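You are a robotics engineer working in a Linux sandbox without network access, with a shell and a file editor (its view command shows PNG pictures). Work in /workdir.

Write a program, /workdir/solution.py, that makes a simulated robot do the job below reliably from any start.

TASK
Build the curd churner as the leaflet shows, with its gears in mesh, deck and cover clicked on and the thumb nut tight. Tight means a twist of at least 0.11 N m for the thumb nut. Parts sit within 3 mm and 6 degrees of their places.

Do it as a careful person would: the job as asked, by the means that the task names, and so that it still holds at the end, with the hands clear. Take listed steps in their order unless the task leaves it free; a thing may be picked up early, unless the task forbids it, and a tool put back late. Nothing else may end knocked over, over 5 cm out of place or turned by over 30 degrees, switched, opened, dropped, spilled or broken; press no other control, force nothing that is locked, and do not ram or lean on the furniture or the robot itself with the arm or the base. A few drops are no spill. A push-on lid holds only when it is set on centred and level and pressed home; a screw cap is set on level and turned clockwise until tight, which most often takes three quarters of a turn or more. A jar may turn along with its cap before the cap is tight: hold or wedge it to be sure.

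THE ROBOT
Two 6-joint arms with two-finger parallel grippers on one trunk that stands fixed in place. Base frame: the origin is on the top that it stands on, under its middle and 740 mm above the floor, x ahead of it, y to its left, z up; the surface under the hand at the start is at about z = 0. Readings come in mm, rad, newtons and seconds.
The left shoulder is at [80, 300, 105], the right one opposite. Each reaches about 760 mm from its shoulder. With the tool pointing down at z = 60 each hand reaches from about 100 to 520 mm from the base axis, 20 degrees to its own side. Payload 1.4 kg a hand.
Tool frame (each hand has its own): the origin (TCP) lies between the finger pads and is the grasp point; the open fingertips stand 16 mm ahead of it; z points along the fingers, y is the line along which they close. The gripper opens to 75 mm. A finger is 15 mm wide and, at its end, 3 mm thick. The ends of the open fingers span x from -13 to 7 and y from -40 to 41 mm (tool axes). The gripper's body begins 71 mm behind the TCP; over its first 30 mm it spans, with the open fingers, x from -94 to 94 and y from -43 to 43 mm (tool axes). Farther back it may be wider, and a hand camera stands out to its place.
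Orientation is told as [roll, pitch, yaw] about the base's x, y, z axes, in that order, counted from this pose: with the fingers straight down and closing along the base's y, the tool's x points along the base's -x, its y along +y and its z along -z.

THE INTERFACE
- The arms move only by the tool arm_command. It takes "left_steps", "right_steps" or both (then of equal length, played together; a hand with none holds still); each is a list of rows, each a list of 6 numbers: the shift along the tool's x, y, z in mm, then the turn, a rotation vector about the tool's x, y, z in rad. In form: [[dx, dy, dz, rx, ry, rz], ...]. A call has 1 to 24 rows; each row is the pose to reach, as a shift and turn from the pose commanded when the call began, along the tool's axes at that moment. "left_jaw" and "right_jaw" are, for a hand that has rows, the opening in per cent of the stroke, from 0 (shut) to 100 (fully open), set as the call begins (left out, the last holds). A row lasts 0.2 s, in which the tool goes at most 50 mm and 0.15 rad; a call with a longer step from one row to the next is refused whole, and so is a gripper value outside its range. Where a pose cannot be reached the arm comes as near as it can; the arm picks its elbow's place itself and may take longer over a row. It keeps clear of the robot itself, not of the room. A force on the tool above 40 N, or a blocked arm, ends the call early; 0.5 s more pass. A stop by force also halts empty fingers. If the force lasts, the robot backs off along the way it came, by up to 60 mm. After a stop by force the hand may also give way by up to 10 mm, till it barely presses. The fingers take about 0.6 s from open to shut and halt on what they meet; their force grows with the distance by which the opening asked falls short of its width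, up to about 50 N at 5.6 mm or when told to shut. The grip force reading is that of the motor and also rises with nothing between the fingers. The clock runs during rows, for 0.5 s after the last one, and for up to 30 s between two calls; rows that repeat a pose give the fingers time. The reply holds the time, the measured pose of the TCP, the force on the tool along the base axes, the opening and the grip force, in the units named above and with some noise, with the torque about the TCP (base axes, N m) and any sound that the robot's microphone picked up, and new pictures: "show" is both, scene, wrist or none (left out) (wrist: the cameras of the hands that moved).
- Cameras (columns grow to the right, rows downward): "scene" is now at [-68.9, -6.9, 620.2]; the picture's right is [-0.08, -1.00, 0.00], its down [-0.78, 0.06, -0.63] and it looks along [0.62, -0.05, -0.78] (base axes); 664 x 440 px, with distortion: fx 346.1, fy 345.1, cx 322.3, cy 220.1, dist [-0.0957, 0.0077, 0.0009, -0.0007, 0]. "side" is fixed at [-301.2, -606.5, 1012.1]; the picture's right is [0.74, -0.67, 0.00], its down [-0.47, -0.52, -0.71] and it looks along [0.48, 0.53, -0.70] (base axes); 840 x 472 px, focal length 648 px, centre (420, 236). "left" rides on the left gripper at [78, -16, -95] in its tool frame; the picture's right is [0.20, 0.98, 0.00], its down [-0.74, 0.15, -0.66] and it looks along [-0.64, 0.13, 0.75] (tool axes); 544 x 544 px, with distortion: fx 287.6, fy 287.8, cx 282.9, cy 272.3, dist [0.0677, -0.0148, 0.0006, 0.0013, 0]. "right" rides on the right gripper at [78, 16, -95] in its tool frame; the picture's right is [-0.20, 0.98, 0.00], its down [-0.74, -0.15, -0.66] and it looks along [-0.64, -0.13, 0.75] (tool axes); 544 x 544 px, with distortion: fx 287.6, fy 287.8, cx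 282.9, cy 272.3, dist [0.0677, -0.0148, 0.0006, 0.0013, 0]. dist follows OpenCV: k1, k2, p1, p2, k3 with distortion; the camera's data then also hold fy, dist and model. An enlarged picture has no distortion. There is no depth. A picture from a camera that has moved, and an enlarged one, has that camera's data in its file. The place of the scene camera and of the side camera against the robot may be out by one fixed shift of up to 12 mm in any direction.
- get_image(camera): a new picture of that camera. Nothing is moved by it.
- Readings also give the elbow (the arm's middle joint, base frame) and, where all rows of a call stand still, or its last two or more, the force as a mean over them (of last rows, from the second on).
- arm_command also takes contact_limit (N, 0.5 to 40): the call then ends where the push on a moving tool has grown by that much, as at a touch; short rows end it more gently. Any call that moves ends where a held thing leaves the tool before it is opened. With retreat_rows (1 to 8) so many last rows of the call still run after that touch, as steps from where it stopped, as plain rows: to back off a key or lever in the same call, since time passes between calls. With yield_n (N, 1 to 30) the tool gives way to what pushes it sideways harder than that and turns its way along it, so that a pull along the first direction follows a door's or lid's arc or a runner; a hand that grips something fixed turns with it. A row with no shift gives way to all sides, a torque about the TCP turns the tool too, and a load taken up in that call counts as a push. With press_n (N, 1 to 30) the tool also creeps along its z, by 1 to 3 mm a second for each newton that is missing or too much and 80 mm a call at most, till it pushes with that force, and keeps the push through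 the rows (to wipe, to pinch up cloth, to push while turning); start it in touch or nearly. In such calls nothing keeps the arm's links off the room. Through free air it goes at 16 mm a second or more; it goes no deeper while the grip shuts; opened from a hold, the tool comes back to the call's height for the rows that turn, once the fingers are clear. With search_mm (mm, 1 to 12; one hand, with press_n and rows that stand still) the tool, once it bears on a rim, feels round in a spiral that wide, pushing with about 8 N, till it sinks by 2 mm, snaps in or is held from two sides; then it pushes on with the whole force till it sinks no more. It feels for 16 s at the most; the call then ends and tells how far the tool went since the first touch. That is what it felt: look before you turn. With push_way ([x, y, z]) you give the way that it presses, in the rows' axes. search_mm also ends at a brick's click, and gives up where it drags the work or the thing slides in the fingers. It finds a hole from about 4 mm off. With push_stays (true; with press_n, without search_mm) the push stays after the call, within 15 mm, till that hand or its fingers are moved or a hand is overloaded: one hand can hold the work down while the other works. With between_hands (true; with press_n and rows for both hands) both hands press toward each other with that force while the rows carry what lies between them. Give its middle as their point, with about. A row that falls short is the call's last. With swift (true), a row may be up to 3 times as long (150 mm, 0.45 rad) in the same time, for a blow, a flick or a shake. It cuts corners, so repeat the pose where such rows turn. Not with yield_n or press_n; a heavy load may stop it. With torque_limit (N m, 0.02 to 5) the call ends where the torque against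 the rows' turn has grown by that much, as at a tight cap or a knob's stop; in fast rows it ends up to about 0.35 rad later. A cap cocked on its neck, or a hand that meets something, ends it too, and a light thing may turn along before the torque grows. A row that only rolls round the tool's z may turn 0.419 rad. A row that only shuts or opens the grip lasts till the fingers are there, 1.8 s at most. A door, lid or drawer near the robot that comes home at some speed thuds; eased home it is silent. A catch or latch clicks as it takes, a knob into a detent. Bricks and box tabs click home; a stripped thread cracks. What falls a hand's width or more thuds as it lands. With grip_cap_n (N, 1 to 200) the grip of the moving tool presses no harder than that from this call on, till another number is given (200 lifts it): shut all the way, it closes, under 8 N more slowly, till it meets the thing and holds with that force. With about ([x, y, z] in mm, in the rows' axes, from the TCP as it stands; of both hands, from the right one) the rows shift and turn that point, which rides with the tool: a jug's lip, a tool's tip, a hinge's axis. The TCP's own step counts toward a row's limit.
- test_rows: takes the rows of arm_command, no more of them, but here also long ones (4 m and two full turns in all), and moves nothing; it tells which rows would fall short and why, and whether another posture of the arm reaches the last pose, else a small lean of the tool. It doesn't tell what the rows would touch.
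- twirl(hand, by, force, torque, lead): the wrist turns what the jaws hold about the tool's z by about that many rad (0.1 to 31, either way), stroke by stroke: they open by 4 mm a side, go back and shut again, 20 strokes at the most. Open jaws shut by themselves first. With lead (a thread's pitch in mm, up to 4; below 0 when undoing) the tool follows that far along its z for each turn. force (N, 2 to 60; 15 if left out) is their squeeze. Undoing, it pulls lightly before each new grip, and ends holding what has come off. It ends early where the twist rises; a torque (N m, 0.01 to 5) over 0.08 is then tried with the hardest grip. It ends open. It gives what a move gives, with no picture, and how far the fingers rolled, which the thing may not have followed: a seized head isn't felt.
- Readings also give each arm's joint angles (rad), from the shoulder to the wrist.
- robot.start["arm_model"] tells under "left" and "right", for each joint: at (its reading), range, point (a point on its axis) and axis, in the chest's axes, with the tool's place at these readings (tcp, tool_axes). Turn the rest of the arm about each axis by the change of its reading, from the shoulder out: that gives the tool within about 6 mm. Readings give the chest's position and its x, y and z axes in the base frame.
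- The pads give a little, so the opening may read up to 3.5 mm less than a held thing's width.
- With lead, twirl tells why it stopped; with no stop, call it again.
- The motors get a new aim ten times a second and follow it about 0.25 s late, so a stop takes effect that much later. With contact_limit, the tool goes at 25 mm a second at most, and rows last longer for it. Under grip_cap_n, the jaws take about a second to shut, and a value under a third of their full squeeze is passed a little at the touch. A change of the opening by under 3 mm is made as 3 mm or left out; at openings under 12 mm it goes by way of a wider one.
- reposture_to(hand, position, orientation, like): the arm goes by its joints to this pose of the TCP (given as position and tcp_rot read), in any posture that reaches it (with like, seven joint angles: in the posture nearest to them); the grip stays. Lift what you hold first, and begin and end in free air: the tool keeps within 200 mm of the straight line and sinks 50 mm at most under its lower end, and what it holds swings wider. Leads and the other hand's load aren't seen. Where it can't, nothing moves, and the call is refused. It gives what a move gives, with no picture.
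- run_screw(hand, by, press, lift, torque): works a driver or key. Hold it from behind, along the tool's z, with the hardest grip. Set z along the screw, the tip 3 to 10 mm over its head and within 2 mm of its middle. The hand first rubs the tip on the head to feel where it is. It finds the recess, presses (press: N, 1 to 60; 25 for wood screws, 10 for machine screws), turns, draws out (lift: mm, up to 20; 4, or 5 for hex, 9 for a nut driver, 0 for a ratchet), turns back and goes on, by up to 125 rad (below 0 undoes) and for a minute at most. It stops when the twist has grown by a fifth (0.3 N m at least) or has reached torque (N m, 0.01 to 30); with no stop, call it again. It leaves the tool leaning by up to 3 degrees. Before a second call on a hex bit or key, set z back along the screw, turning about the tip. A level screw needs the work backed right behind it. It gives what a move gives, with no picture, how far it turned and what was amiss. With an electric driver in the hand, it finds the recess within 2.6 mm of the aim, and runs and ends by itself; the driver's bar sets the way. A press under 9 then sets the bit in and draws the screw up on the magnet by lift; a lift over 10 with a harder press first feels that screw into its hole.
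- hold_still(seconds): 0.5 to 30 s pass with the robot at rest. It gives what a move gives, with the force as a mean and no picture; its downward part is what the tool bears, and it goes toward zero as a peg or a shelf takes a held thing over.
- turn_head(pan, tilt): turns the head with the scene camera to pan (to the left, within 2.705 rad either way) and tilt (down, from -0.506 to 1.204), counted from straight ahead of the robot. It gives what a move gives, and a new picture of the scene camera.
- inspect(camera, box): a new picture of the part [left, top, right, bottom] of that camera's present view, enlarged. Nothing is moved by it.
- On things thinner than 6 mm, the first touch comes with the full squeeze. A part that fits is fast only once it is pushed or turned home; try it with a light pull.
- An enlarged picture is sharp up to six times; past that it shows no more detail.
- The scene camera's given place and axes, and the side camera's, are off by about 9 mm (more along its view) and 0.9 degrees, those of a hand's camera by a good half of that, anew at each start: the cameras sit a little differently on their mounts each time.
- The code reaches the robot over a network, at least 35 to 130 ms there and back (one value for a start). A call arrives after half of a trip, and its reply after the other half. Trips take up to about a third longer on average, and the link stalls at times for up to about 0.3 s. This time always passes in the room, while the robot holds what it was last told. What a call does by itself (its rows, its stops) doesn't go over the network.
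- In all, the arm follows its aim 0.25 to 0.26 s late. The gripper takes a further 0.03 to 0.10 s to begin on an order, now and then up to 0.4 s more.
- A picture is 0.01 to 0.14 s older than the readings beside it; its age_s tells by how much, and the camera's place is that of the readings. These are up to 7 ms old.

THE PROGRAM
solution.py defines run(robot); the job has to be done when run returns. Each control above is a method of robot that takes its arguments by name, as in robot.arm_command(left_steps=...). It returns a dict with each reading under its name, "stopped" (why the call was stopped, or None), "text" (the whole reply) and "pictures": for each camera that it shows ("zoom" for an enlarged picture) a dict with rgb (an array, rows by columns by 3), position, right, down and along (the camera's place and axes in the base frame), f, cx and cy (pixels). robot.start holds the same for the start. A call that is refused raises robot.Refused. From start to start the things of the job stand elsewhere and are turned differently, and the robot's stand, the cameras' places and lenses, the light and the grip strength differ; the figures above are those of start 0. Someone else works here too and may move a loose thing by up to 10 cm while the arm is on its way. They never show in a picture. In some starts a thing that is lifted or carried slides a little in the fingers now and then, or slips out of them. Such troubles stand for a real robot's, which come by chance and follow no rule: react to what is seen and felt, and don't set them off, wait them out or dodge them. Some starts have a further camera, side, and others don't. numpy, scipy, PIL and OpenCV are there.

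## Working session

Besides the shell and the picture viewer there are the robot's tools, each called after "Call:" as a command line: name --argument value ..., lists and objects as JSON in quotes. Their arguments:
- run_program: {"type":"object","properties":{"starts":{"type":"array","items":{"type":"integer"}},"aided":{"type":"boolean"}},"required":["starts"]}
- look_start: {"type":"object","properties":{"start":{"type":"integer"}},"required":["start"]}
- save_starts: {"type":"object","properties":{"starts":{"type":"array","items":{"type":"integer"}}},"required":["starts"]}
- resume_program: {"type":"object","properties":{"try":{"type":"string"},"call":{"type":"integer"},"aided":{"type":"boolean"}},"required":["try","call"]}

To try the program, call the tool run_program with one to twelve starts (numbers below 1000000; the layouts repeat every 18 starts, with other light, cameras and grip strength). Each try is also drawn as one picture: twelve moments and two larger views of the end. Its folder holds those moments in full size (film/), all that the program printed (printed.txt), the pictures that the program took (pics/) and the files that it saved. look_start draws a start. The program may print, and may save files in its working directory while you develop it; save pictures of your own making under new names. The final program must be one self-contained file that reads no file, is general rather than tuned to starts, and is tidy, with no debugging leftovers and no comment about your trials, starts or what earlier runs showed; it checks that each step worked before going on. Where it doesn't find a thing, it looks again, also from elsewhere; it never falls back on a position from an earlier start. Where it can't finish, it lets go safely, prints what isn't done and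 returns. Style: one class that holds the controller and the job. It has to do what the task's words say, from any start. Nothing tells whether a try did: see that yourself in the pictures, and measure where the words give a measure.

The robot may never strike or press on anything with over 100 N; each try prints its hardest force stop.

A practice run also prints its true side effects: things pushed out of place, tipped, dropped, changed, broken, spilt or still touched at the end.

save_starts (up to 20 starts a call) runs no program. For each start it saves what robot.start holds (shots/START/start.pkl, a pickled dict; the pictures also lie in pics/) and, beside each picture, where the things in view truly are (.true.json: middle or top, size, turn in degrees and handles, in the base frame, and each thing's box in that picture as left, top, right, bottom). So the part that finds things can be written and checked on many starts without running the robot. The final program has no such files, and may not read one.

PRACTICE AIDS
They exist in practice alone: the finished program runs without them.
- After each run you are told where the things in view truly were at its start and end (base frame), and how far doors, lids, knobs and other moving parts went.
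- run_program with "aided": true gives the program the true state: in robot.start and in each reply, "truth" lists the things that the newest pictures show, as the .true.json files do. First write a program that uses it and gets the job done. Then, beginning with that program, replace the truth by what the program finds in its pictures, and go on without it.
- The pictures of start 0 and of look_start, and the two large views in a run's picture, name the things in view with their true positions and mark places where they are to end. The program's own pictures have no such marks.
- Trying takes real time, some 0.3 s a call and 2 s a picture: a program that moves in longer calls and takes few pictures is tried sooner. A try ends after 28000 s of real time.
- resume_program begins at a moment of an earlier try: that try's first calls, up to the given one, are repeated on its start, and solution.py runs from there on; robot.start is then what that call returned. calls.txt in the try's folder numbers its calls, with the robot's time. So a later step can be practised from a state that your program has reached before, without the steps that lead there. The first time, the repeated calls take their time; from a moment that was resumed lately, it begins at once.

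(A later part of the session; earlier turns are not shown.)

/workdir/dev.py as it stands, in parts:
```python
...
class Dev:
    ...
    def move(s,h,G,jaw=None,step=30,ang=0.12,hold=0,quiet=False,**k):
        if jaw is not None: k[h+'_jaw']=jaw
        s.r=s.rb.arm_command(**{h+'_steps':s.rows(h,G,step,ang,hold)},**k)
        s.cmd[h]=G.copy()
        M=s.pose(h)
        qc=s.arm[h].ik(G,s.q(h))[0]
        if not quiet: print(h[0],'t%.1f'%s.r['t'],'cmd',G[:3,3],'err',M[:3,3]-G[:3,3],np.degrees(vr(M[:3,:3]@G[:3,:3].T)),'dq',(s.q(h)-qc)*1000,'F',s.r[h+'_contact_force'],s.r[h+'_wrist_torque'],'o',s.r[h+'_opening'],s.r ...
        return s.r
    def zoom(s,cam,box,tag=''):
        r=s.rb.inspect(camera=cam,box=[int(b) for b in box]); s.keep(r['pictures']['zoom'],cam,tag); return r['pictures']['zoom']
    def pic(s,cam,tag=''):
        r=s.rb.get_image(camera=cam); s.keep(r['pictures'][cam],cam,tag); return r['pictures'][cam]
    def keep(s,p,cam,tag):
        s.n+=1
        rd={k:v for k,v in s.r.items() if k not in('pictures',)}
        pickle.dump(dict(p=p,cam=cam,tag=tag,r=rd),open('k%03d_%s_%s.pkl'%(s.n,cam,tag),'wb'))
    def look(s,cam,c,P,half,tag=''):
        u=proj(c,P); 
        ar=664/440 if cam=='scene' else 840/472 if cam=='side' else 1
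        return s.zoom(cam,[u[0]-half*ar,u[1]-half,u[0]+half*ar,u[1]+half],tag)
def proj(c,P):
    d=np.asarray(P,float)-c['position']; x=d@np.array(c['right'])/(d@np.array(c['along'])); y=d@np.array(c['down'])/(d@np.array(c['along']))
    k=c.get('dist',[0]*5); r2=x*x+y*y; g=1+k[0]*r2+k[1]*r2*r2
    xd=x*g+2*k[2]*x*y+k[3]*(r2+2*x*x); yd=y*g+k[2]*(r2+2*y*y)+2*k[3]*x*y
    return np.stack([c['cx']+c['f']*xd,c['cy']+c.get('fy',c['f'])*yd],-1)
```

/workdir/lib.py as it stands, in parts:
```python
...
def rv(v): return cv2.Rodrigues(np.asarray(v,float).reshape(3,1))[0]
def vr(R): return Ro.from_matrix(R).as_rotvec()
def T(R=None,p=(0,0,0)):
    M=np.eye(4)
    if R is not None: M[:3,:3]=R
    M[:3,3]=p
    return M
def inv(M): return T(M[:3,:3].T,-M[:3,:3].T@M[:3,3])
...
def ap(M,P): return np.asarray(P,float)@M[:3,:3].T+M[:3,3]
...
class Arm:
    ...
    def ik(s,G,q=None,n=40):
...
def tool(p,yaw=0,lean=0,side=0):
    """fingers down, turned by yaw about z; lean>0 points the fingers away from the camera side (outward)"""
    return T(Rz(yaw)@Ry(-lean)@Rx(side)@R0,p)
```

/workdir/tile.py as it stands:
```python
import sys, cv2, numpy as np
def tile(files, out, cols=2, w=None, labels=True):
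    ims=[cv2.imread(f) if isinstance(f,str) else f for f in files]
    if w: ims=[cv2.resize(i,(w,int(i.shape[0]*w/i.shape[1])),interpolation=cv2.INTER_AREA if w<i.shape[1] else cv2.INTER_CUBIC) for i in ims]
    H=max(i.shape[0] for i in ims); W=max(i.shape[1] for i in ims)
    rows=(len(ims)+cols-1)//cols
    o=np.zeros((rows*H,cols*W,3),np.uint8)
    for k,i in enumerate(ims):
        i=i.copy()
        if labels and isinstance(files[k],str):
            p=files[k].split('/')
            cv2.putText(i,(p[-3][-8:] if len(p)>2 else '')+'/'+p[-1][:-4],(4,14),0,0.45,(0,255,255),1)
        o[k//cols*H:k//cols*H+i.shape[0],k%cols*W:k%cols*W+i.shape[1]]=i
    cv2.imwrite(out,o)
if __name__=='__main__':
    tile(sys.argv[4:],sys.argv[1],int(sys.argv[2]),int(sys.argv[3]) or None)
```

```bash
cd /workdir; d=$(ls -d runs/* | tail -1); ls $d $d/pics; cat $d/printed.txt
```

```text
runs/003_start0:
calls.txt
film
film.png
k001_scene_.pkl
k002_scene_.pkl
k003_side_.pkl
k004_side_.pkl
k005_left_.pkl
k006_left_.pkl
k007_side_.pkl
k008_side_.pkl
k009_right_.pkl
k010_side_.pkl
pics
printed.txt
solution.py

runs/003_start0/pics:
000_left.json
000_left.png
000_right.json
000_right.png
000_scene.json
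000_scene.png
000_side.json
000_side.png
081_scene.json
081_scene.png
082_zoom.json
082_zoom.png
083_side.json
083_side.png
084_zoom.json
084_zoom.png
085_left.json
085_left.png
087_left.json
087_left.png
088_side.json
088_side.png
089_zoom.json
089_zoom.png
092_right.json
092_right.png
093_side.json
093_side.png
/workdir/runs/003_start0
l t0.8 cmd [395.4 295.8 113. ] err [ 0.  -0.2  0. ] [-0.    0.   -0.11] dq [ 0.39  0.65 -1.23 -0.87  0.48 -1.59] F [-0.3, 0.4, -1.5] [0.02, -0.01, -0.04] o 75.0 
t: 0.8
left_position: [395.4, 295.6, 113.0]
left_tcp_rot: [-0.005, 0.021, 0.003]
left_contact_force: [-0.3, 0.4, -1.5]
left_mean force: [0.01, 0.06, 0.08]
left_wrist_torque: [0.02, -0.01, -0.04]
left_opening: 75.0
left_grasp_force: 0.1
left_joint angles: [0.009, 0.44, 0.0, 1.337, 1.384, 1.566, 0.012]
left_elbow: [192.9, 299.0, 344.0]
right_position: [397.0, -295.3, 119.0]
right_tcp_rot: [0.005, 0.035, 0.0]
right_contact_force: [1.2, -0.9, -0.4]
right_mean force: [0.2, -0.15, -0.05]
right_wrist_torque: [0.01, 0.01, 0.05]
right_opening: 75.0
right_grasp_force: 0.0
right_joint angles: [0.01, 0.461, 0.0, 1.285, 1.429, 1.566, 0.01]
right_elbow: [198.1, -299.0, 340.9]
left joints allow a turn about the tool's z of: [2.094, -2.094]
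chest position: [0.0, 0.2, 105.0]
chest axes: [[1.0, 0.0, 0.0], [0.0, 1.0, 0.0], [0.0, 0.0, 1.0]]
head pan, tilt: [-0.075, 0.894]
l t2.3 cmd [330. 220. 170.] err [2.8 1.2 0.3] [-0.33  0.64  0.39] dq [-12.67  16.08 -17.71  10.09  -9.01  -5.01] F [5.8, -1.9, 3.4] [0.03, 0.07, 0.13] o 75.0 
l t3.1 cmd [330. 220. 170.] err [ 2.3  0.8 -0.2] [-0.33  0.64  0.28] dq [-10.55  16.12 -15.8   10.17  -8.89  -2.94] F [3.7, -2.2, 2.5] [-0.02, 0.03, 0.03] o 75.0 
l t5.0 cmd [330. 220. 170.] err [ 2.3  0.8 -0.3] [-0.29  0.75  0.28] dq [-10.55  16.12 -15.8   10.17  -8.89  -2.94] F [3.1, -1.6, 2.3] [-0.02, 0.05, 0.03] o 75.0 
l t5.8 cmd [331. 220. 170.] err [ 1.2  0.4 -0.3] [-0.29  0.75  0.16] dq [ -8.6   12.47 -12.14  10.15  -8.68  -2.02] F [1.2, -0.1, 1.0] [-0.01, 0.0, 0.01] o 75.0 
l t6.6 cmd [332. 220. 170.] err [ 0.5  0.7 -0.4] [-0.33  0.64  0.28] dq [-8.63  8.84 -8.52  8.16 -8.45 -1.07] F [1.2, -0.5, 2.0] [0.0, 0.05, 0.01] o 75.0 
l t7.4 cmd [333. 220. 170.] err [-0.6  0.4 -0.4] [-0.33  0.64  0.28] dq [-6.67  5.19 -4.86  8.14 -8.23 -0.14] F [1.2, -0.6, 0.6] [0.01, 0.04, 0.01] o 75.0 
l t8.2 cmd [334. 220. 170.] err [-1.6  0.3 -0.4] [-0.33  0.64  0.16] dq [-5.71  1.55 -1.21  8.12 -8.    0.79] F [-1.3, 0.2, -0.2] [-0.01, 0.07, 0.01] o 75.0 
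l t9.0 cmd [335. 220. 170.] err [-2.4  0.9 -0.4] [-0.33  0.64  0.28] dq [-5.75 -2.07  2.43  8.12 -7.76 -0.28] F [-0.7, 0.7, -0.8] [0.03, 0.05, 0.02] o 75.0 
l t9.8 cmd [334. 220. 170.] err [-1.8  0.1 -0.3] [-0.33  0.64  0.16] dq [-3.71  1.55 -1.2   8.11 -8.01  0.8 ] F [0.4, -0.2, -0.5] [-0.04, 0.04, -0.02] o 75.0 
l t10.6 cmd [333. 220. 170.] err [-0.8  0.1 -0.3] [-0.33  0.64  0.16] dq [-4.67  5.18 -4.85  8.13 -8.24 -0.14] F [0.7, -0.3, 0.3] [-0.01, 0.07, 0.02] o 75.0 
l t11.4 cmd [332. 220. 170.] err [ 0.4 -0.3 -0.5] [-0.36  0.53  0.05] dq [-3.65  8.82 -6.5   6.14 -8.48 -1.08] F [3.6, 0.1, 2.4] [0.0, 0.06, -0.02] o 75.0 
l t12.2 cmd [331. 220. 170.] err [ 0.1  0.2 -1.4] [-0.29  0.75  0.05] dq [-6.62  9.49 -3.13  5.13 -8.67 -4.04] F [5.6, -1.1, 4.5] [0.04, 0.07, -0.03] o 75.0 
l t13.1 cmd [330. 220. 170.] err [ 0.4  0.3 -1.6] [-0.29  0.75  0.05] dq [-7.67 10.08 -3.71  5.09 -9.01 -5.01] F [3.4, -0.7, 2.5] [-0.02, 0.06, -0.03] o 75.0 
l t13.9 cmd [329. 220. 170.] err [ 1.2  0.3 -1.1] [-0.33  0.64  0.05] dq [-8.59 11.75 -7.33  5.09 -9.15 -5.95] F [3.1, 0.0, 1.1] [0.02, 0.05, -0.01] o 75.0 
l t14.7 cmd [328. 220. 170.] err [ 1.   0.6 -0.6] [-0.36  0.53  0.05] dq [-7.62 10.36 -6.86  5.02 -9.41 -6.94] F [3.2, -0.3, 2.2] [0.02, 0.04, -0.04] o 75.0 
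l t15.5 cmd [327. 220. 170.] err [ 1.3 -0.1 -0.6] [-0.39  0.42 -0.13] dq [-7.65  9.97 -8.39  4.94 -9.69 -5.92] F [3.7, -0.4, 2.5] [-0.06, -0.01, -0.06] o 75.0 
l t16.3 cmd [330. 220. 170.] err [-1.3  0.4 -0.6] [-0.39  0.42 -0.01] dq [-5.66  1.11  2.31  5.08 -8.95 -5.04] F [0.0, -0.5, -0.1] [-0.04, -0.01, -0.04] o 75.0 
l t17.1 cmd [330. 221. 170.] err [-1.3 -0.3 -0.5] [-0.38  0.48  0.05] dq [-2.27  2.15  1.29  5.03 -8.14 -1.75] F [0.3, -0.1, 0.8] [-0.04, 0.04, -0.04] o 75.0 
l t17.9 cmd [330. 222. 170.] err [-1.2 -0.8 -0.5] [-0.38  0.48  0.05] dq [-2.89  3.19  0.26  4.99 -7.32  1.54] F [0.2, -0.5, 0.0] [-0.04, 0.01, 0.03] o 75.0 
l t18.7 cmd [330. 223. 170.] err [-1.  -1.4 -0.5] [-0.38  0.48  0.16] dq [ 0.51  4.22 -0.75  4.93 -6.51  4.83] F [0.9, -0.9, -0.3] [-0.03, -0.01, 0.06] o 75.0 
l t19.5 cmd [330. 224. 170.] err [-0.5 -1.2 -0.5] [-0.27  0.44  0.19] dq [-1.08  5.24 -1.76  4.91 -5.66  5.14] F [0.7, -1.6, 0.0] [0.0, -0.02, 0.04] o 75.0 
l t20.4 cmd [330. 225. 170.] err [-0.5 -2.  -0.4] [-0.27  0.44  0.19] dq [ 2.32  6.26 -2.76  4.86 -4.84  6.44] F [1.6, -1.1, 1.6] [-0.01, -0.01, 0.1] o 75.0 
l t21.2 cmd [330. 224. 170.] err [-0.5 -1.1 -0.5] [-0.27  0.44  0.19] dq [-1.08  5.24 -1.76  4.91 -5.66  5.14] F [0.4, -0.3, -0.2] [-0.02, -0.01, 0.05] o 75.0 
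l t22.0 cmd [330. 223. 170.] err [-0.6 -0.6 -0.4] [-0.27  0.44  0.19] dq [-2.48  4.23 -0.76  4.95 -6.48  1.84] F [0.3, 0.5, -1.5] [0.04, -0.01, 0.01] o 75.0 
l t22.8 cmd [330. 222. 170.] err [-0.8  0.3 -0.4] [-0.27  0.44  0.13] dq [-3.88  3.2   0.25  5.   -7.3  -1.46] F [0.6, -0.1, 0.8] [-0.01, 0.01, 0.0] o 75.0 
l t23.6 cmd [330. 221. 170.] err [-0.8  0.7 -0.4] [-0.29  0.39 -0.04] dq [-6.27  2.17  1.26  5.06 -8.11 -4.75] F [-1.2, 1.8, 0.4] [0.0, 0.01, -0.08] o 75.0 
l t24.4 cmd [330. 220. 170.] err [-0.8  1.7 -0.4] [-0.29  0.39 -0.04] dq [-9.67  1.08  2.29  5.09 -9.01 -8.01] F [-0.4, 0.6, 0.1] [-0.01, 0.04, -0.02] o 75.0 
l t25.2 cmd [330. 219. 170.] err [-1.2  1.5 -0.5] [-0.29  0.39 -0.1 ] dq [-9.06  0.    3.36  5.12 -9.84 -9.28] F [0.8, 1.0, 0.5] [-0.02, -0.01, -0.01] o 75.0 
l t26.0 cmd [330. 218. 170.] err [-1.6  1.3 -0.2] [-0.38  0.48 -0.24] dq [ -9.43  -1.09   4.44   5.14 -10.68  -9.55] F [0.1, 0.3, -1.0] [0.0, 0.0, -0.05] o 75.0 
l t26.8 cmd [330. 217. 170.] err [-1.9  1.2 -0.5] [-0.38  0.48 -0.24] dq [ -8.8   -2.2    3.53   5.15 -11.51 -10.82] F [-1.6, 2.1, -1.9] [-0.01, 0.02, -0.07] o 75.0 
l t27.6 cmd [330. 220. 170.] err [-1.6 -0.9 -0.3] [-0.18  0.36 -0.18] dq [ 1.34 -0.92  2.32  5.06 -6.   -1.01] F [1.2, -0.2, 0.8] [-0.07, 0.09, 0.01] o 75.0 
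l t28.5 cmd [330. 220. 171.] err [-1.4 -0.4 -1.3] [-0.18  0.36 -0.07] dq [-0.67  0.41  5.01  1.05 -5.99 -1.02] F [-1.1, 0.2, -0.9] [-0.06, 0.05, 0.03] o 75.0 
l t29.3 cmd [330. 220. 172.] err [-1.3 -0.7 -1.8] [-0.2   0.3  -0.18] dq [-0.67 -0.28  7.7  -2.95 -6.   -1.01] F [-0.5, 0.5, -1.9] [-0.06, 0.0, 0.0] o 75.0 
l t30.1 cmd [330. 220. 173.] err [-1.3 -0.7 -2.8] [-0.2   0.3  -0.18] dq [-0.67 -0.95 12.4  -6.96 -6.   -1.01] F [-1.3, 0.0, -3.4] [-0.06, 0.02, -0.06] o 75.0 
l t30.9 cmd [330. 220. 174.] err [-1.  -0.7 -3.2] [-0.23  0.19 -0.19] dq [  1.33  -1.77  15.25 -11.01  -6.01  -1.01] F [-2.8, 1.5, -3.1] [-0.06, -0.04, -0.01] o 75.0 
l t31.7 cmd [330. 220. 175.] err [-0.6 -0.9 -3.2] [-0.27  0.08 -0.07] dq [ -0.67  -2.53  15.04 -12.04  -6.01  -1.01] F [-2.7, 1.0, -1.9] [0.0, -0.03, -0.01] o 75.0 
l t32.5 cmd [330. 220. 174.] err [-0.5 -0.8 -2.2] [-0.27  0.08 -0.07] dq [-0.67 -1.72 10.19 -7.98 -6.   -1.  ] F [-1.4, 0.9, -2.4] [-0.05, 0.0, 0.02] o 75.0 
l t33.3 cmd [330. 220. 173.] err [-0.6 -1.3 -1.2] [-0.27  0.08 -0.19] dq [ 1.33 -1.01  5.46 -5.97 -6.   -1.  ] F [-2.1, 0.9, -1.3] [-0.04, 0.0, 0.02] o 75.0 
l t34.1 cmd [330. 220. 172.] err [-0.5 -1.1 -0.2] [-0.28  0.03 -0.19] dq [-0.67 -0.31  0.74 -1.95 -6.   -1.  ] F [-1.0, -0.1, -0.1] [-0.03, 0.03, -0.04] o 75.0 
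l t34.9 cmd [330. 220. 171.] err [-0.5 -0.9  0.8] [-0.28  0.03 -0.07] dq [-0.67  0.39 -1.98  2.06 -6.   -1.  ] F [0.1, 0.4, 0.7] [-0.04, 0.06, -0.01] o 75.0 
l t35.8 cmd [330. 220. 170.] err [-0.3 -1.4  1.6] [-0.28  0.03 -0.19] dq [ 1.33 -0.9  -6.72  5.07 -6.   -1.  ] F [5.2, 0.8, 3.3] [-0.04, 0.04, -0.08] o 75.0 
l t36.6 cmd [330. 220. 169.] err [-0.1 -1.2  1.8] [-0.28  0.03 -0.19] dq [-0.67  1.76 -8.4   5.09 -6.   -1.  ] F [1.7, -0.3, 3.0] [-0.02, 0.05, -0.02] o 75.0 
l t37.4 cmd [330. 220. 168.] err [ 0.2 -0.9  1.5] [-0.3  -0.03 -0.07] dq [-0.67  2.41 -7.06  4.11 -6.   -1.  ] F [0.6, 0.2, 1.2] [-0.03, 0.04, -0.01] o 75.0 
l t38.2 cmd [330. 220. 167.] err [ 0.6 -1.   1.8] [-0.32 -0.08 -0.07] dq [-0.67  3.06 -8.72  4.12 -6.   -1.  ] F [1.0, 0.3, 2.5] [0.01, 0.03, 0.01] o 75.0 
l t39.0 cmd [330. 220. 170.] err [ 0.6 -1.1 -1.1] [-0.32 -0.08 -0.07] dq [-0.67  1.11  5.26 -7.9  -6.   -1.  ] F [0.0, 0.2, -0.6] [-0.05, -0.02, -0.01] o 75.0 
l t39.8 cmd [330. 220. 170.] err [ 0.5 -0.3 -1.4] [-0.75 -0.14 -0.16] dq [ -7.81  -3.63  10.18 -11.18 -12.69  -6.74] F [-1.9, 2.0, -2.4] [-0.04, 0.01, -0.02] o 75.0 
l t40.6 cmd [330. 220. 170.] err [ 0.6  1.  -0.8] [-0.62 -0.43 -0.33] dq [ -8.88  -8.49  12.05 -12.55 -12.27 -12.53] F [-2.8, 1.4, -3.2] [-0.04, -0.05, -0.06] o 75.0 
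l t41.4 cmd [330. 220. 170.] err [ 0.   1.  -0.6] [-0.74 -0.05 -0.26] dq [ -9.89  -6.51   7.9   -8.03 -14.75 -11.36] F [-3.5, 1.8, -2.3] [-0.07, -0.02, -0.06] o 75.0 
l t42.2 cmd [330. 220. 170.] err [-0.1  0.7 -0.6] [ 0.26 -0.05 -0.26] dq [ 0.12 -1.49  3.05 -2.55  1.73 -5.52] F [-1.9, 1.0, -0.5] [-0.02, 0.01, -0.03] o 75.0 
l t43.0 cmd [330. 220. 170.] err [-0.3  0.2 -0.8] [ 0.41  0.22 -0.08] dq [ 3.18  3.36 -1.79  2.8   6.3  -1.73] F [0.4, -0.8, 2.1] [0.05, 0.05, 0.02] o 75.0 
l t43.9 cmd [330. 220. 170.] err [ 0.2 -0.9 -1.4] [0.38 0.3  0.07] dq [4.3  6.11 0.27 1.1  5.95 3.99] F [3.7, -1.9, 2.8] [0.05, 0.02, 0.04] o 75.0 
l t44.7 cmd [330. 220. 170.] err [-0.7 -1.  -1.3] [0.57 0.49 0.37] dq [ 7.53  7.63 -1.62  4.27 10.77 11.69] F [3.7, -1.9, 2.8] [0.09, 0.08, 0.04] o 75.0 
l t45.5 cmd [330. 220. 170.] err [-0.7 -1.  -1.4] [-0.16  0.41  0.1 ] dq [-0.67  3.09  3.3  -0.93 -6.    1.98] F [0.3, 0.0, 0.1] [-0.04, 0.03, -0.02] o 75.0 
l t46.3 cmd [330. 220. 170.] err [-0.8 -0.3  0. ] [-0.15 -0.17  0.19] dq [ 0.32 -5.52  7.78 -5.53 -0.48  3.72] F [-3.1, 0.2, -1.3] [0.0, 0.0, 0.05] o 75.0 
l t47.1 cmd [330. 220. 170.] err [-0.3  0.1 -1. ] [ 0.08 -0.41  0.31] dq [  0.25  -8.14  12.27 -11.15   2.95   5.47] F [-4.0, -0.4, -3.1] [0.0, -0.06, 0.05] o 75.0 
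l t47.9 cmd [330. 220. 170.] err [-0.5  0.5 -0.9] [-0.   -0.54  0.12] dq [  1.12 -10.81  14.77 -12.78   5.28   2.27] F [-6.4, -0.5, -5.0] [-0.02, -0.09, 0.07] o 75.0 
l t48.7 cmd [330. 220. 170.] err [-0.1  0.1 -0.6] [0.12 0.3  0.1 ] dq [ 0.25  4.81 -1.65  2.78 -0.06 -1.52] F [2.0, -0.8, 2.4] [-0.01, 0.07, 0.02] o 75.0 
l t49.5 cmd [330. 220. 170.] err [ 0.5 -0.5 -0.7] [-0.08  0.64 -0.13] dq [-2.65 11.45 -8.16  8.43 -5.44 -3.29] F [3.4, -0.9, 2.8] [-0.03, 0.1, 0.02] o 75.0 
l t50.3 cmd [330. 220. 170.] err [ 0.1  0.  -0.7] [-0.31  0.88 -0.02] dq [ -7.67  11.08 -10.71  12.09 -11.01  -5.01] F [2.5, -0.9, 1.4] [-0.03, 0.12, -0.01] o 75.0 
l t51.1 cmd [330. 220. 170.] err [ 0.7  0.  -0.5] [-0.38  0.52 -0.06] dq [-7.67  7.71 -6.26  4.79 -9.54 -6.66] F [5.3, -0.4, 3.9] [0.03, 0.09, 0.0] o 75.0 
l t52.0 cmd [330. 220. 170.] err [-0.1  0.7 -0.5] [-0.3  -0.21 -0.06] dq [-4.69 -5.88  9.23 -7.86 -4.02 -5.  ] F [-2.9, 1.1, -2.5] [0.01, -0.01, 0.02] o 75.0 
l t52.8 cmd [330. 220. 170.] err [-0.2  0.5 -0.4] [-0.35 -0.2  -0.38] dq [ -4.6   -5.85   9.21  -7.82  -6.33 -10.82] F [-0.8, 0.3, -0.3] [-0.01, -0.04, -0.05] o 75.0 
l t53.6 cmd [330. 220. 170.] err [-0.1  0.5 -0.4] [-0.08 -0.28 -0.34] dq [-2.51 -5.89  9.24 -7.92 -2.61 -6.65] F [-0.9, 0.2, -1.5] [-0.02, -0.01, -0.07] o 75.0 
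l t54.4 cmd [330. 220. 170.] err [-1.   0.9 -0.7] [-0.18 -0.01 -0.75] dq [ -4.42  -5.88   9.24  -3.99  -7.89 -15.48] F [-2.1, -0.4, -1.5] [-0.02, -0.03, -0.06] o 75.0 
l t55.2 cmd [330. 220. 170.] err [-0.9  1.  -0.6] [-0.18 -0.01  0.25] dq [-5.52 -5.89  9.24 -3.91 -3.6   0.33] F [-1.9, 0.6, -1.9] [0.01, -0.02, -0.05] o 75.0 
l t56.0 cmd [330. 220. 170.] err [-0.9  0.9 -0.6] [-0.18 -0.01  0.73] dq [-4.61 -5.88  9.23 -3.85  0.69 10.14] F [-2.7, 0.5, -2.6] [0.03, -0.03, 0.07] o 75.0 
l t56.8 cmd [330. 220. 170.] err [-0.5  1.5 -0.6] [ 0.09 -0.09  0.6 ] dq [-4.7  -5.87  9.22 -3.87  4.99  5.97] F [-0.8, -0.1, -0.7] [0.02, -0.02, 0.06] o 75.0 
l t57.6 cmd [330. 220. 170.] err [-0.6  1.3 -0.5] [ 0.3  -0.16  0.91] dq [-2.78 -5.89  9.24 -3.92  7.28 11.79] F [-0.5, 0.5, 0.3] [0.0, -0.01, 0.07] o 75.0 
l t58.5 cmd [330. 220. 170.] err [-0.9  0.9 -0.6] [ 0.2  -0.12 -0.06] dq [-0.68 -5.9   9.25 -3.88  2.99 -3.01] F [2.8, 0.5, 0.3] [-0.02, -0.07, -0.12] o 75.0 
time 25.33827042579651
time 0.5727481842041016
time 1.0550940036773682
l t61.4 cmd [330. 220. 170.] err [-0.8  0.6 -0.6] [ 0.16 -0.23 -0.11] dq [-0.68 -5.9   9.25 -3.88  2.99 -3.01] F [-1.0, 0.1, -0.3] [-0.02, -0.01, -0.04] o 0.0 
r t65.2 cmd [330. -60. 200.] err [ 3.2 -1.  -2.6] [-0.64  0.63 -0.81] dq [ -2.21  14.88 -11.17   5.98  11.04   9.23] F [0.8, -0.5, 1.5] [0.0, 0.06, 0.0] o 75.0 
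right hand would fall short: row 1 (row 1: joint 4 at its end (1 is at the shoulder); short by 154.0 mm and 0.0 rad; no clear posture reaches the last pose from here)
```

```bash
cd /workdir; p=runs/003_start0/pics; python3 tile.py v/a.png 3 640 $p/082_zoom.png $p/084_zoom.png $p/093_side.png $p/085_left.png $p/087_left.png $p/092_right.png
```

```text
(no output)
```

View /workdir/v/a.png

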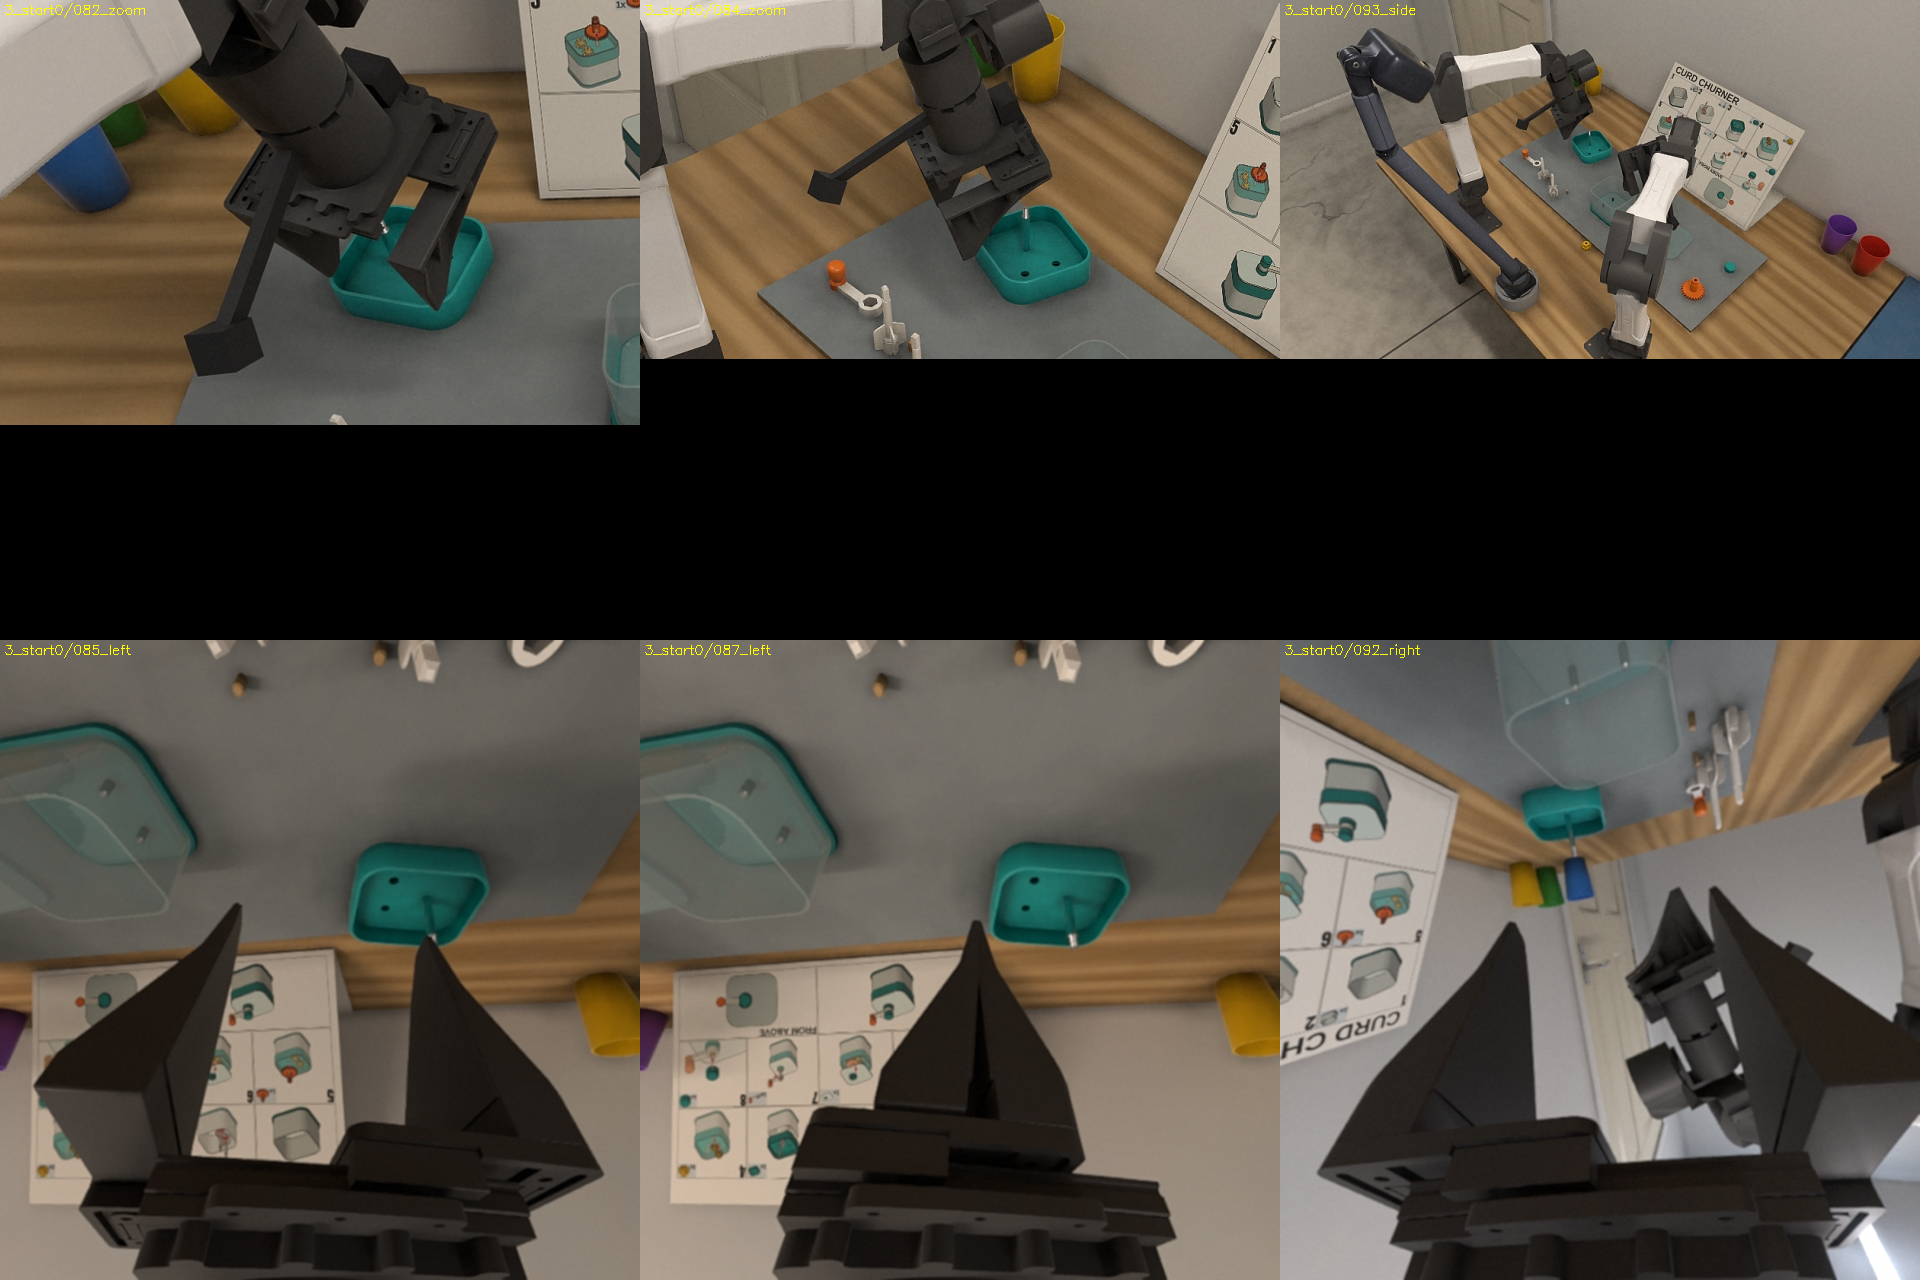

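```bash
cd /workdir
cat >> dev.py <<'EOF'
def gaze(s,h,P,d,yaw,lean,up=0.45):
    c=np.array([78,-16 if h=='left' else 16,-95.]); sg=1 if h=='left' else -1
    ray=np.array([-0.64,0.13*sg,0.75])-up*np.array([-0.74,0.15*sg,-0.66]); ray/=np.linalg.norm(ray)
    G=tool([0,0,0],yaw,lean); G[:3,3]=np.asarray(P)-ap(G,c+d*ray); return G
def reach(s,h,G):
    q,e,m=s.arm[h].ik(G,s.q(h)); return e<0.1 and m.min()>0.04
def far(s,h,G,z=170,**k):
    C=s.cmd[h].copy()
    if C[2,3]<z-30:
        C[2,3]=z-30; s.move(h,C,quiet=True)
    H=G.copy(); H[2,3]=max(H[2,3],z-30)
    D=inv(C)@H
    if np.linalg.norm(vr(D[:3,:3]))>2.5:
        s.move(h,C@T(rv(vr(D[:3,:3])/2),D[:3,3]/2),quiet=True,step=45,ang=0.14)
    s.move(h,H,quiet=True,step=45,ang=0.14); s.move(h,G,quiet=True,**k)
def shoot(s,h,P,name,tag,pad=1.25):
    r=s.rb.get_image(camera=h); c=r['pictures'][h]; s.keep(c,h,tag+'full')
    ts=[t for t in r['truth'] if t['name']==name and 'box' in t]
    if not ts: print('no',name,tag); return
    t=min(ts,key=lambda t:np.linalg.norm(np.array(t['centre'])-P)); b=t['box']
    m=max(45,max(b[2]-b[0],b[3]-b[1])/2*pad); u=np.clip([(b[0]+b[2])/2,(b[1]+b[3])/2],m,544-m)
    s.zoom(h,[u[0]-m,u[1]-m,u[0]+m,u[1]+m],tag)
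EOF
cat > solution.py <<'EOF'
import sys,os,time; sys.path.insert(0,'/workdir')
from dev import *
def run(robot):
    s=Dev(robot)
    tr=robot.start['truth']; print(type(tr),tr[0])
    def C(n,k=0): return np.array([t for t in tr if t['name']==n][k]['centre'])
    plan={'left':[('churner beater',0),('churner crank',0),('gear deck',0),('churner jar',0)],'right':[('small gear',1),('big gear',0),('thumb nut',0),('gear cover',0),('churner jar',0)]}
    for h in plan:
        b=np.array([60,300 if h=='left' else -300])
        for n,k in plan[h]:
            P=C(n,k); az=np.arctan2(P[1]-b[1],P[0]-b[0]); j=0
            for dy,lean in ((0,0.05),(0,0.75),(0.9,0.45),(-0.9,0.45),(1.3,0.8),(-1.3,0.8)):
                if j>=4: break
                for ex in (0,0.1,0.2):
                    G=gaze(s,h,P,215 if n not in('churner jar','gear deck') else 200,az+dy,lean+ex)
                    if reach(s,h,G) and G[2,3]>105 and G[0,3]<470: break
                else: continue
                far(s,h,G); j+=1
                shoot(s,h,P,n,n.split()[-1]+n[0]+str(j))
        far(s,h,tool([250,450*np.sign(b[1]),170],0.6*np.sign(b[1]),0.3))
EOF
```

```text
(no output)
```

Call:
run_program --starts '[0]' --aided true

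```text
start 0: the program ran to its end; ended at 141 s after 134 calls; force stops 0; side effects: none; picture: runs/004_start0/film.png
truly, at the start (base frame, mm): churner beater middle [257.0, 190.0, 51.0], turned 103.0 degrees; small gear middle [216.0, -131.0, 14.0], turned -146.0 degrees; churner beater middle [276.0, 260.0, 51.0], turned 71.0 degrees; small gear middle [210.0, -4.0, 9.0], turned -151.0 degrees; big gear middle [308.0, -275.0, 32.0], turned -134.0 degrees; churner crank middle [295.0, 344.0, 24.0], turned 93.0 degrees; gear deck middle [464.0, 263.0, 43.0], turned 75.0 degrees; gear cover middle [378.0, -132.0, 18.0], turned -174.0 degrees; thumb nut middle [423.0, -295.0, 17.0], turned -177.0 degrees; churner jar middle [345.0, 40.0, 44.0], turned -90.0 degrees; churner work board middle [375.0, 40.0, 12.0], turned -90.0 degrees; purple stock tumbler middle [680.0, -425.0, 45.0], turned 90.0 degrees; blue stock tumbler middle [585.0, 575.0, 45.0], turned 90.0 degrees; churner leaflet middle [652.0, -38.0, 133.0], turned -90.0 degrees; red stock tumbler middle [675.0, -510.0, 45.0], turned 90.0 degrees; yellow stock tumbler middle [685.0, 505.0, 45.0], turned 90.0 degrees
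truly, at the end (base frame, mm): churner beater middle [257.0, 190.0, 51.0], turned 103.0 degrees; small gear middle [216.0, -131.0, 14.0], turned -146.0 degrees; churner beater middle [276.0, 260.0, 51.0], turned 71.0 degrees; small gear middle [210.0, -4.0, 9.0], turned -151.0 degrees; big gear middle [308.0, -275.0, 32.0], turned -134.0 degrees; churner crank middle [295.0, 344.0, 24.0], turned 93.0 degrees; gear deck middle [464.0, 263.0, 43.0], turned 75.0 degrees; gear cover middle [378.0, -132.0, 18.0], turned -174.0 degrees; thumb nut middle [423.0, -295.0, 17.0], turned -177.0 degrees; blue stock tumbler middle [585.0, 575.0, 45.0], turned 90.0 degrees
<class 'list'> {'name': 'churner beater', 'centre': [257.0, 190.0, 51.0], 'size': [32.0, 32.0, 84.0], 'yaw': 103.0, 'tilt': 0, 'foot_top_z': [9.0, 93.0]}
no churner beater beaterc1
no churner beater beaterc2
no churner beater beaterc3
no churner beater beaterc4
no churner crank crankc1
no churner crank crankc2
no churner crank crankc3
no churner crank crankc4
no gear deck deckg1
no gear deck deckg2
no gear deck deckg3
no gear deck deckg4
no churner jar jarc1
no churner jar jarc2
no churner jar jarc3
no churner jar jarc4
no small gear gears1
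no small gear gears2
no small gear gears3
no big gear gearb1
no big gear gearb2
no big gear gearb3
no big gear gearb4
no thumb nut nutt1
no thumb nut nutt2
no thumb nut nutt3
no thumb nut nutt4
no gear cover coverg1
no gear cover coverg2
no gear cover coverg3
no gear cover coverg4
no churner jar jarc1
no churner jar jarc2
no churner jar jarc3
no churner jar jarc4
```

```bash
cd /workdir; python3 - <<'EOF'
from dev import *
import glob
from tile import tile
ims=[]
for f in sorted(glob.glob('runs/004_start0/k*.pkl')):
    d=pickle.load(open(f,'rb')); im=d['p']['rgb'][:,:,::-1].copy()
    for t in d['r']['truth'] if 'truth' in d['r'] else []:
        pass
    cv2.putText(im,d['tag'],(5,530),0,1.2,(0,255,255),2); ims.append(im[:330])
tile(ims,'v/a.png',6,300)
EOF
```

```text
(no output)
```

View /workdir/v/a.png

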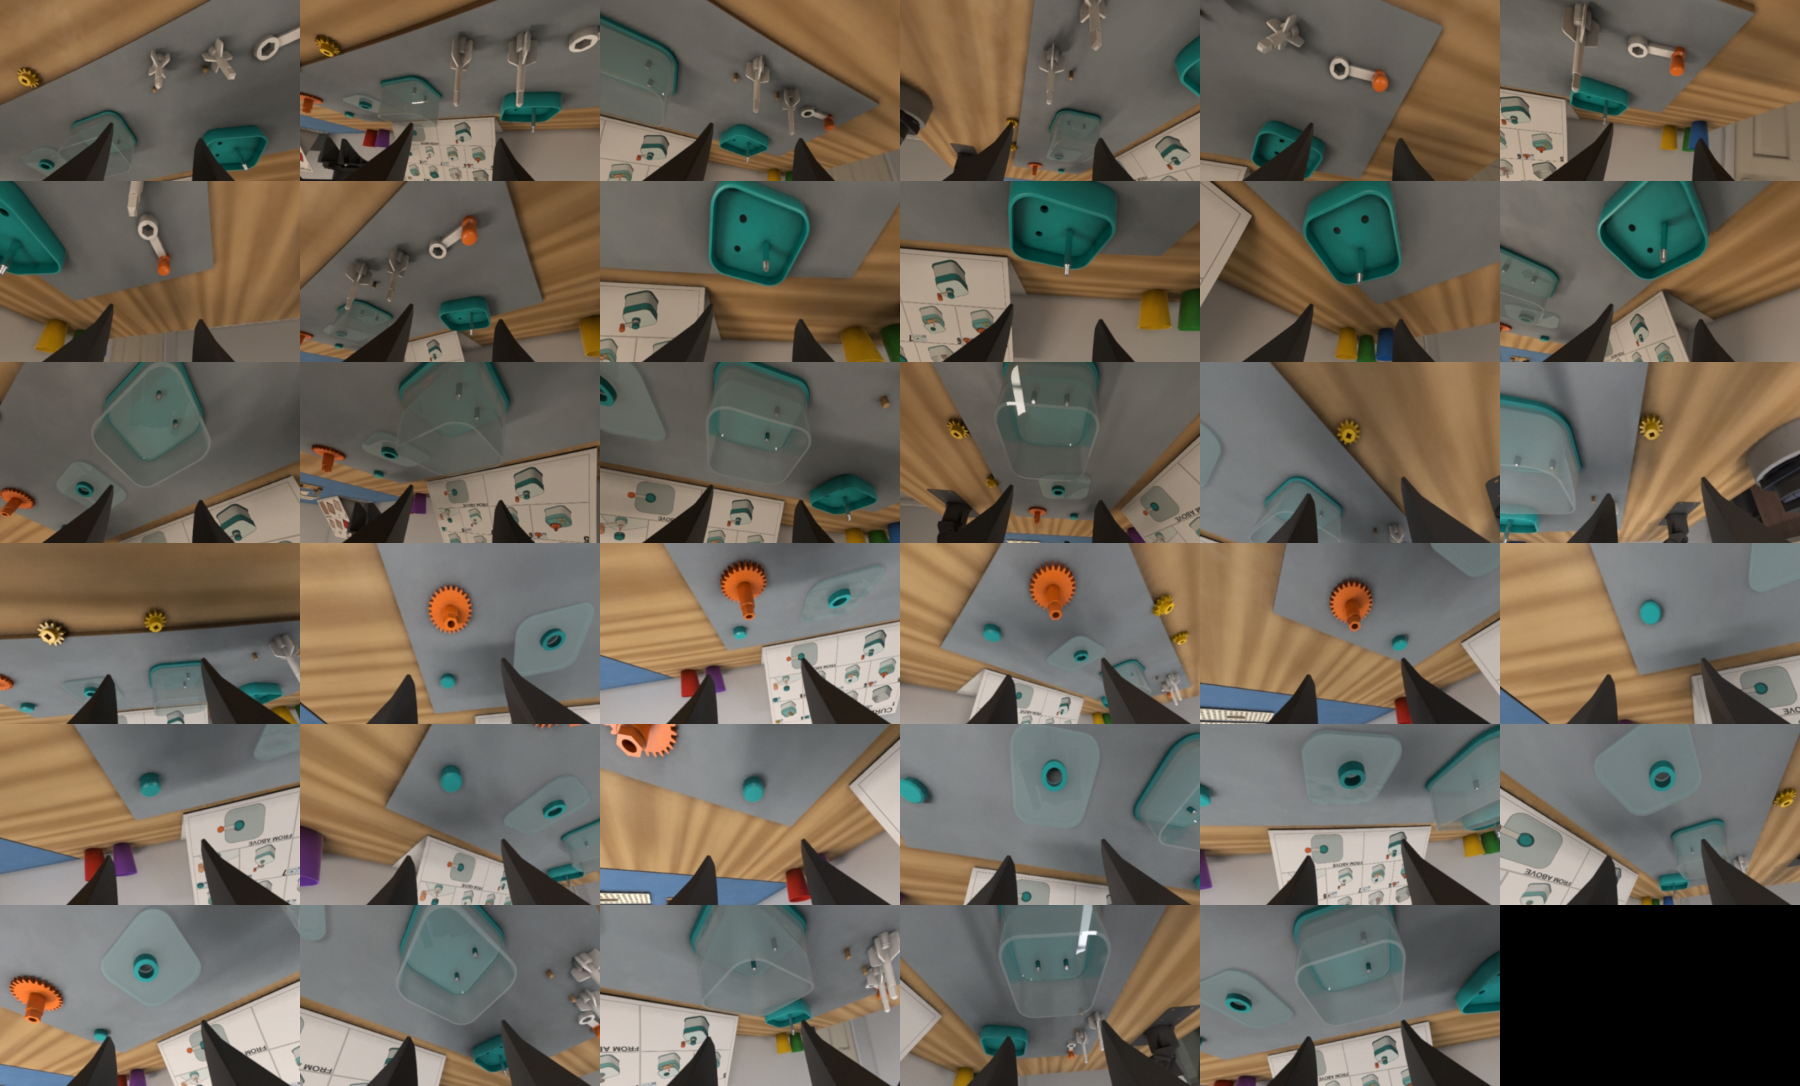

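```bash
cd /workdir; cat >> dev.py <<'EOF'
def shoot(s,h,P,half,tag):
    c=s.pic(h,tag+'full'); u=proj(c,P); m=half; u=np.clip(u,m,544-m)
    s.zoom(h,[u[0]-m,u[1]-m,u[0]+m,u[1]+m],tag)
EOF
cat > solution.py <<'EOF'
import sys,os,time; sys.path.insert(0,'/workdir')
from dev import *
def run(robot):
    s=Dev(robot)
    tr=robot.start['truth']
    def C(n,k=0): return np.array([t for t in tr if t['name']==n][k]['centre'])
    plan={'left':[('churner beater',0,72),('churner crank',0,70),('gear deck',0,112),('churner jar',0,115)],'right':[('small gear',1,45),('big gear',0,58),('thumb nut',0,45),('gear cover',0,108),('churner jar',0,115)]}
    for h in plan:
        b=np.array([60,300 if h=='left' else -300])
        for n,k,half in plan[h]:
            P=C(n,k); az=np.arctan2(P[1]-b[1],P[0]-b[0]); j=0
            for dy,lean in ((0,0.05),(0,0.85),(0.9,0.45),(-0.9,0.45),(1.3,0.8),(-1.3,0.8)):
                if j>=4: break
                for ex in (0,0.1,0.2):
                    G=gaze(s,h,P,215,az+dy,lean+ex,0.4)
                    if reach(s,h,G) and G[2,3]>100 and G[0,3]<470: break
                else: continue
                far(s,h,G); j+=1
                shoot(s,h,P,half,n.split()[-1]+n[0]+h[0]+str(j))
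        far(s,h,tool([250,450*np.sign(b[1]),170],0.6*np.sign(b[1]),0.3))
    c=s.pic('scene','full')
    for n,k,half in plan['left']+plan['right'][:-1]:
        s.look('scene',c,C(n,k),38,n.split()[-1]+n[0]+'s')
    for x in (225,525):
        for y in (-340,420): s.look('scene',c,[x,y,9],38,'corner')
    c=s.pic('side','full')
    for n,k,half in plan['left']+plan['right'][:-1]:
        s.look('side',c,C(n,k),42,n.split()[-1]+n[0]+'d')
    for x in (225,525):
        for y in (-340,420): s.look('side',c,[x,y,9],42,'corner')
EOF
```

```text
(no output)
```

Call:
run_program --starts '[0]' --aided true

```text
start 0: the program crashed; ended at 141 s after 181 calls; force stops 0; side effects: none; picture: runs/005_start0/film.png
truly, at the start (base frame, mm): churner beater middle [257.0, 190.0, 51.0], turned 103.0 degrees; small gear middle [216.0, -131.0, 14.0], turned -146.0 degrees; churner beater middle [276.0, 260.0, 51.0], turned 71.0 degrees; small gear middle [210.0, -4.0, 9.0], turned -151.0 degrees; big gear middle [308.0, -275.0, 32.0], turned -134.0 degrees; churner crank middle [295.0, 344.0, 24.0], turned 93.0 degrees; gear deck middle [464.0, 263.0, 43.0], turned 75.0 degrees; gear cover middle [378.0, -132.0, 18.0], turned -174.0 degrees; thumb nut middle [423.0, -295.0, 17.0], turned -177.0 degrees; churner jar middle [345.0, 40.0, 44.0], turned -90.0 degrees; churner work board middle [375.0, 40.0, 12.0], turned -90.0 degrees; purple stock tumbler middle [680.0, -425.0, 45.0], turned 90.0 degrees; blue stock tumbler middle [585.0, 575.0, 45.0], turned 90.0 degrees; churner leaflet middle [652.0, -38.0, 133.0], turned -90.0 degrees; red stock tumbler middle [675.0, -510.0, 45.0], turned 90.0 degrees; yellow stock tumbler middle [685.0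, 505.0, 45.0], turned 90.0 degrees
truly, at the end (base frame, mm): churner beater middle [257.0, 190.0, 51.0], turned 103.0 degrees; small gear middle [216.0, -131.0, 14.0], turned -146.0 degrees; churner beater middle [276.0, 260.0, 51.0], turned 71.0 degrees; small gear middle [210.0, -4.0, 9.0], turned -151.0 degrees; big gear middle [308.0, -275.0, 32.0], turned -134.0 degrees; churner crank middle [295.0, 344.0, 24.0], turned 93.0 degrees; gear deck middle [464.0, 263.0, 43.0], turned 75.0 degrees; gear cover middle [378.0, -132.0, 18.0], turned -174.0 degrees; thumb nut middle [423.0, -295.0, 17.0], turned -177.0 degrees; blue stock tumbler middle [585.0, 575.0, 45.0], turned 90.0 degrees
Traceback (most recent call last):
  File "solution.py", line 30, in run
    for y in (-340,420): s.look('side',c,[x,y,9],42,'corner')
                         ~~~~~~^^^^^^^^^^^^^^^^^^^^^^^^^^^^^^
  File "/workdir/dev.py", line 36, in look
    return s.zoom(cam,[u[0]-half*ar,u[1]-half,u[0]+half*ar,u[1]+half],tag)
           ~~~~~~^^^^^^^^^^^^^^^^^^^^^^^^^^^^^^^^^^^^^^^^^^^^^^^^^^^^^^^^^
  File "/workdir/dev.py", line 26, in zoom
    r=s.rb.inspect(camera=cam,box=[int(b) for b in box]); s.keep(r['pictures']['zoom'],cam,tag); return r['pictures']['zoom']
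Refused: 474 is not a number from 0 to 472
```

```bash
cd /workdir; cat > kt.py <<'EOF'
import sys,glob,pickle,cv2,re
from tile import tile
def load(run,pat): 
    return [(f,pickle.load(open(f,'rb'))) for f in sorted(glob.glob('runs/%03d_*/k*.pkl'%int(run))) if re.search(pat,f.split('/')[-1])]
if __name__=='__main__':
    ims=[]
    for f,d in load(sys.argv[1],sys.argv[2]):
        im=d['p']['rgb'][:,:,::-1].copy(); cv2.putText(im,f.split('/')[-1][:-4],(5,18),0,0.6,(0,255,255),1); ims.append(im)
    tile(ims,'v/a.png',int(sys.argv[3]),int(sys.argv[4]) or None)
EOF
python3 kt.py 5 '(beater|crank)cl\d.pkl' 4 500
```

```text
(no output)
```

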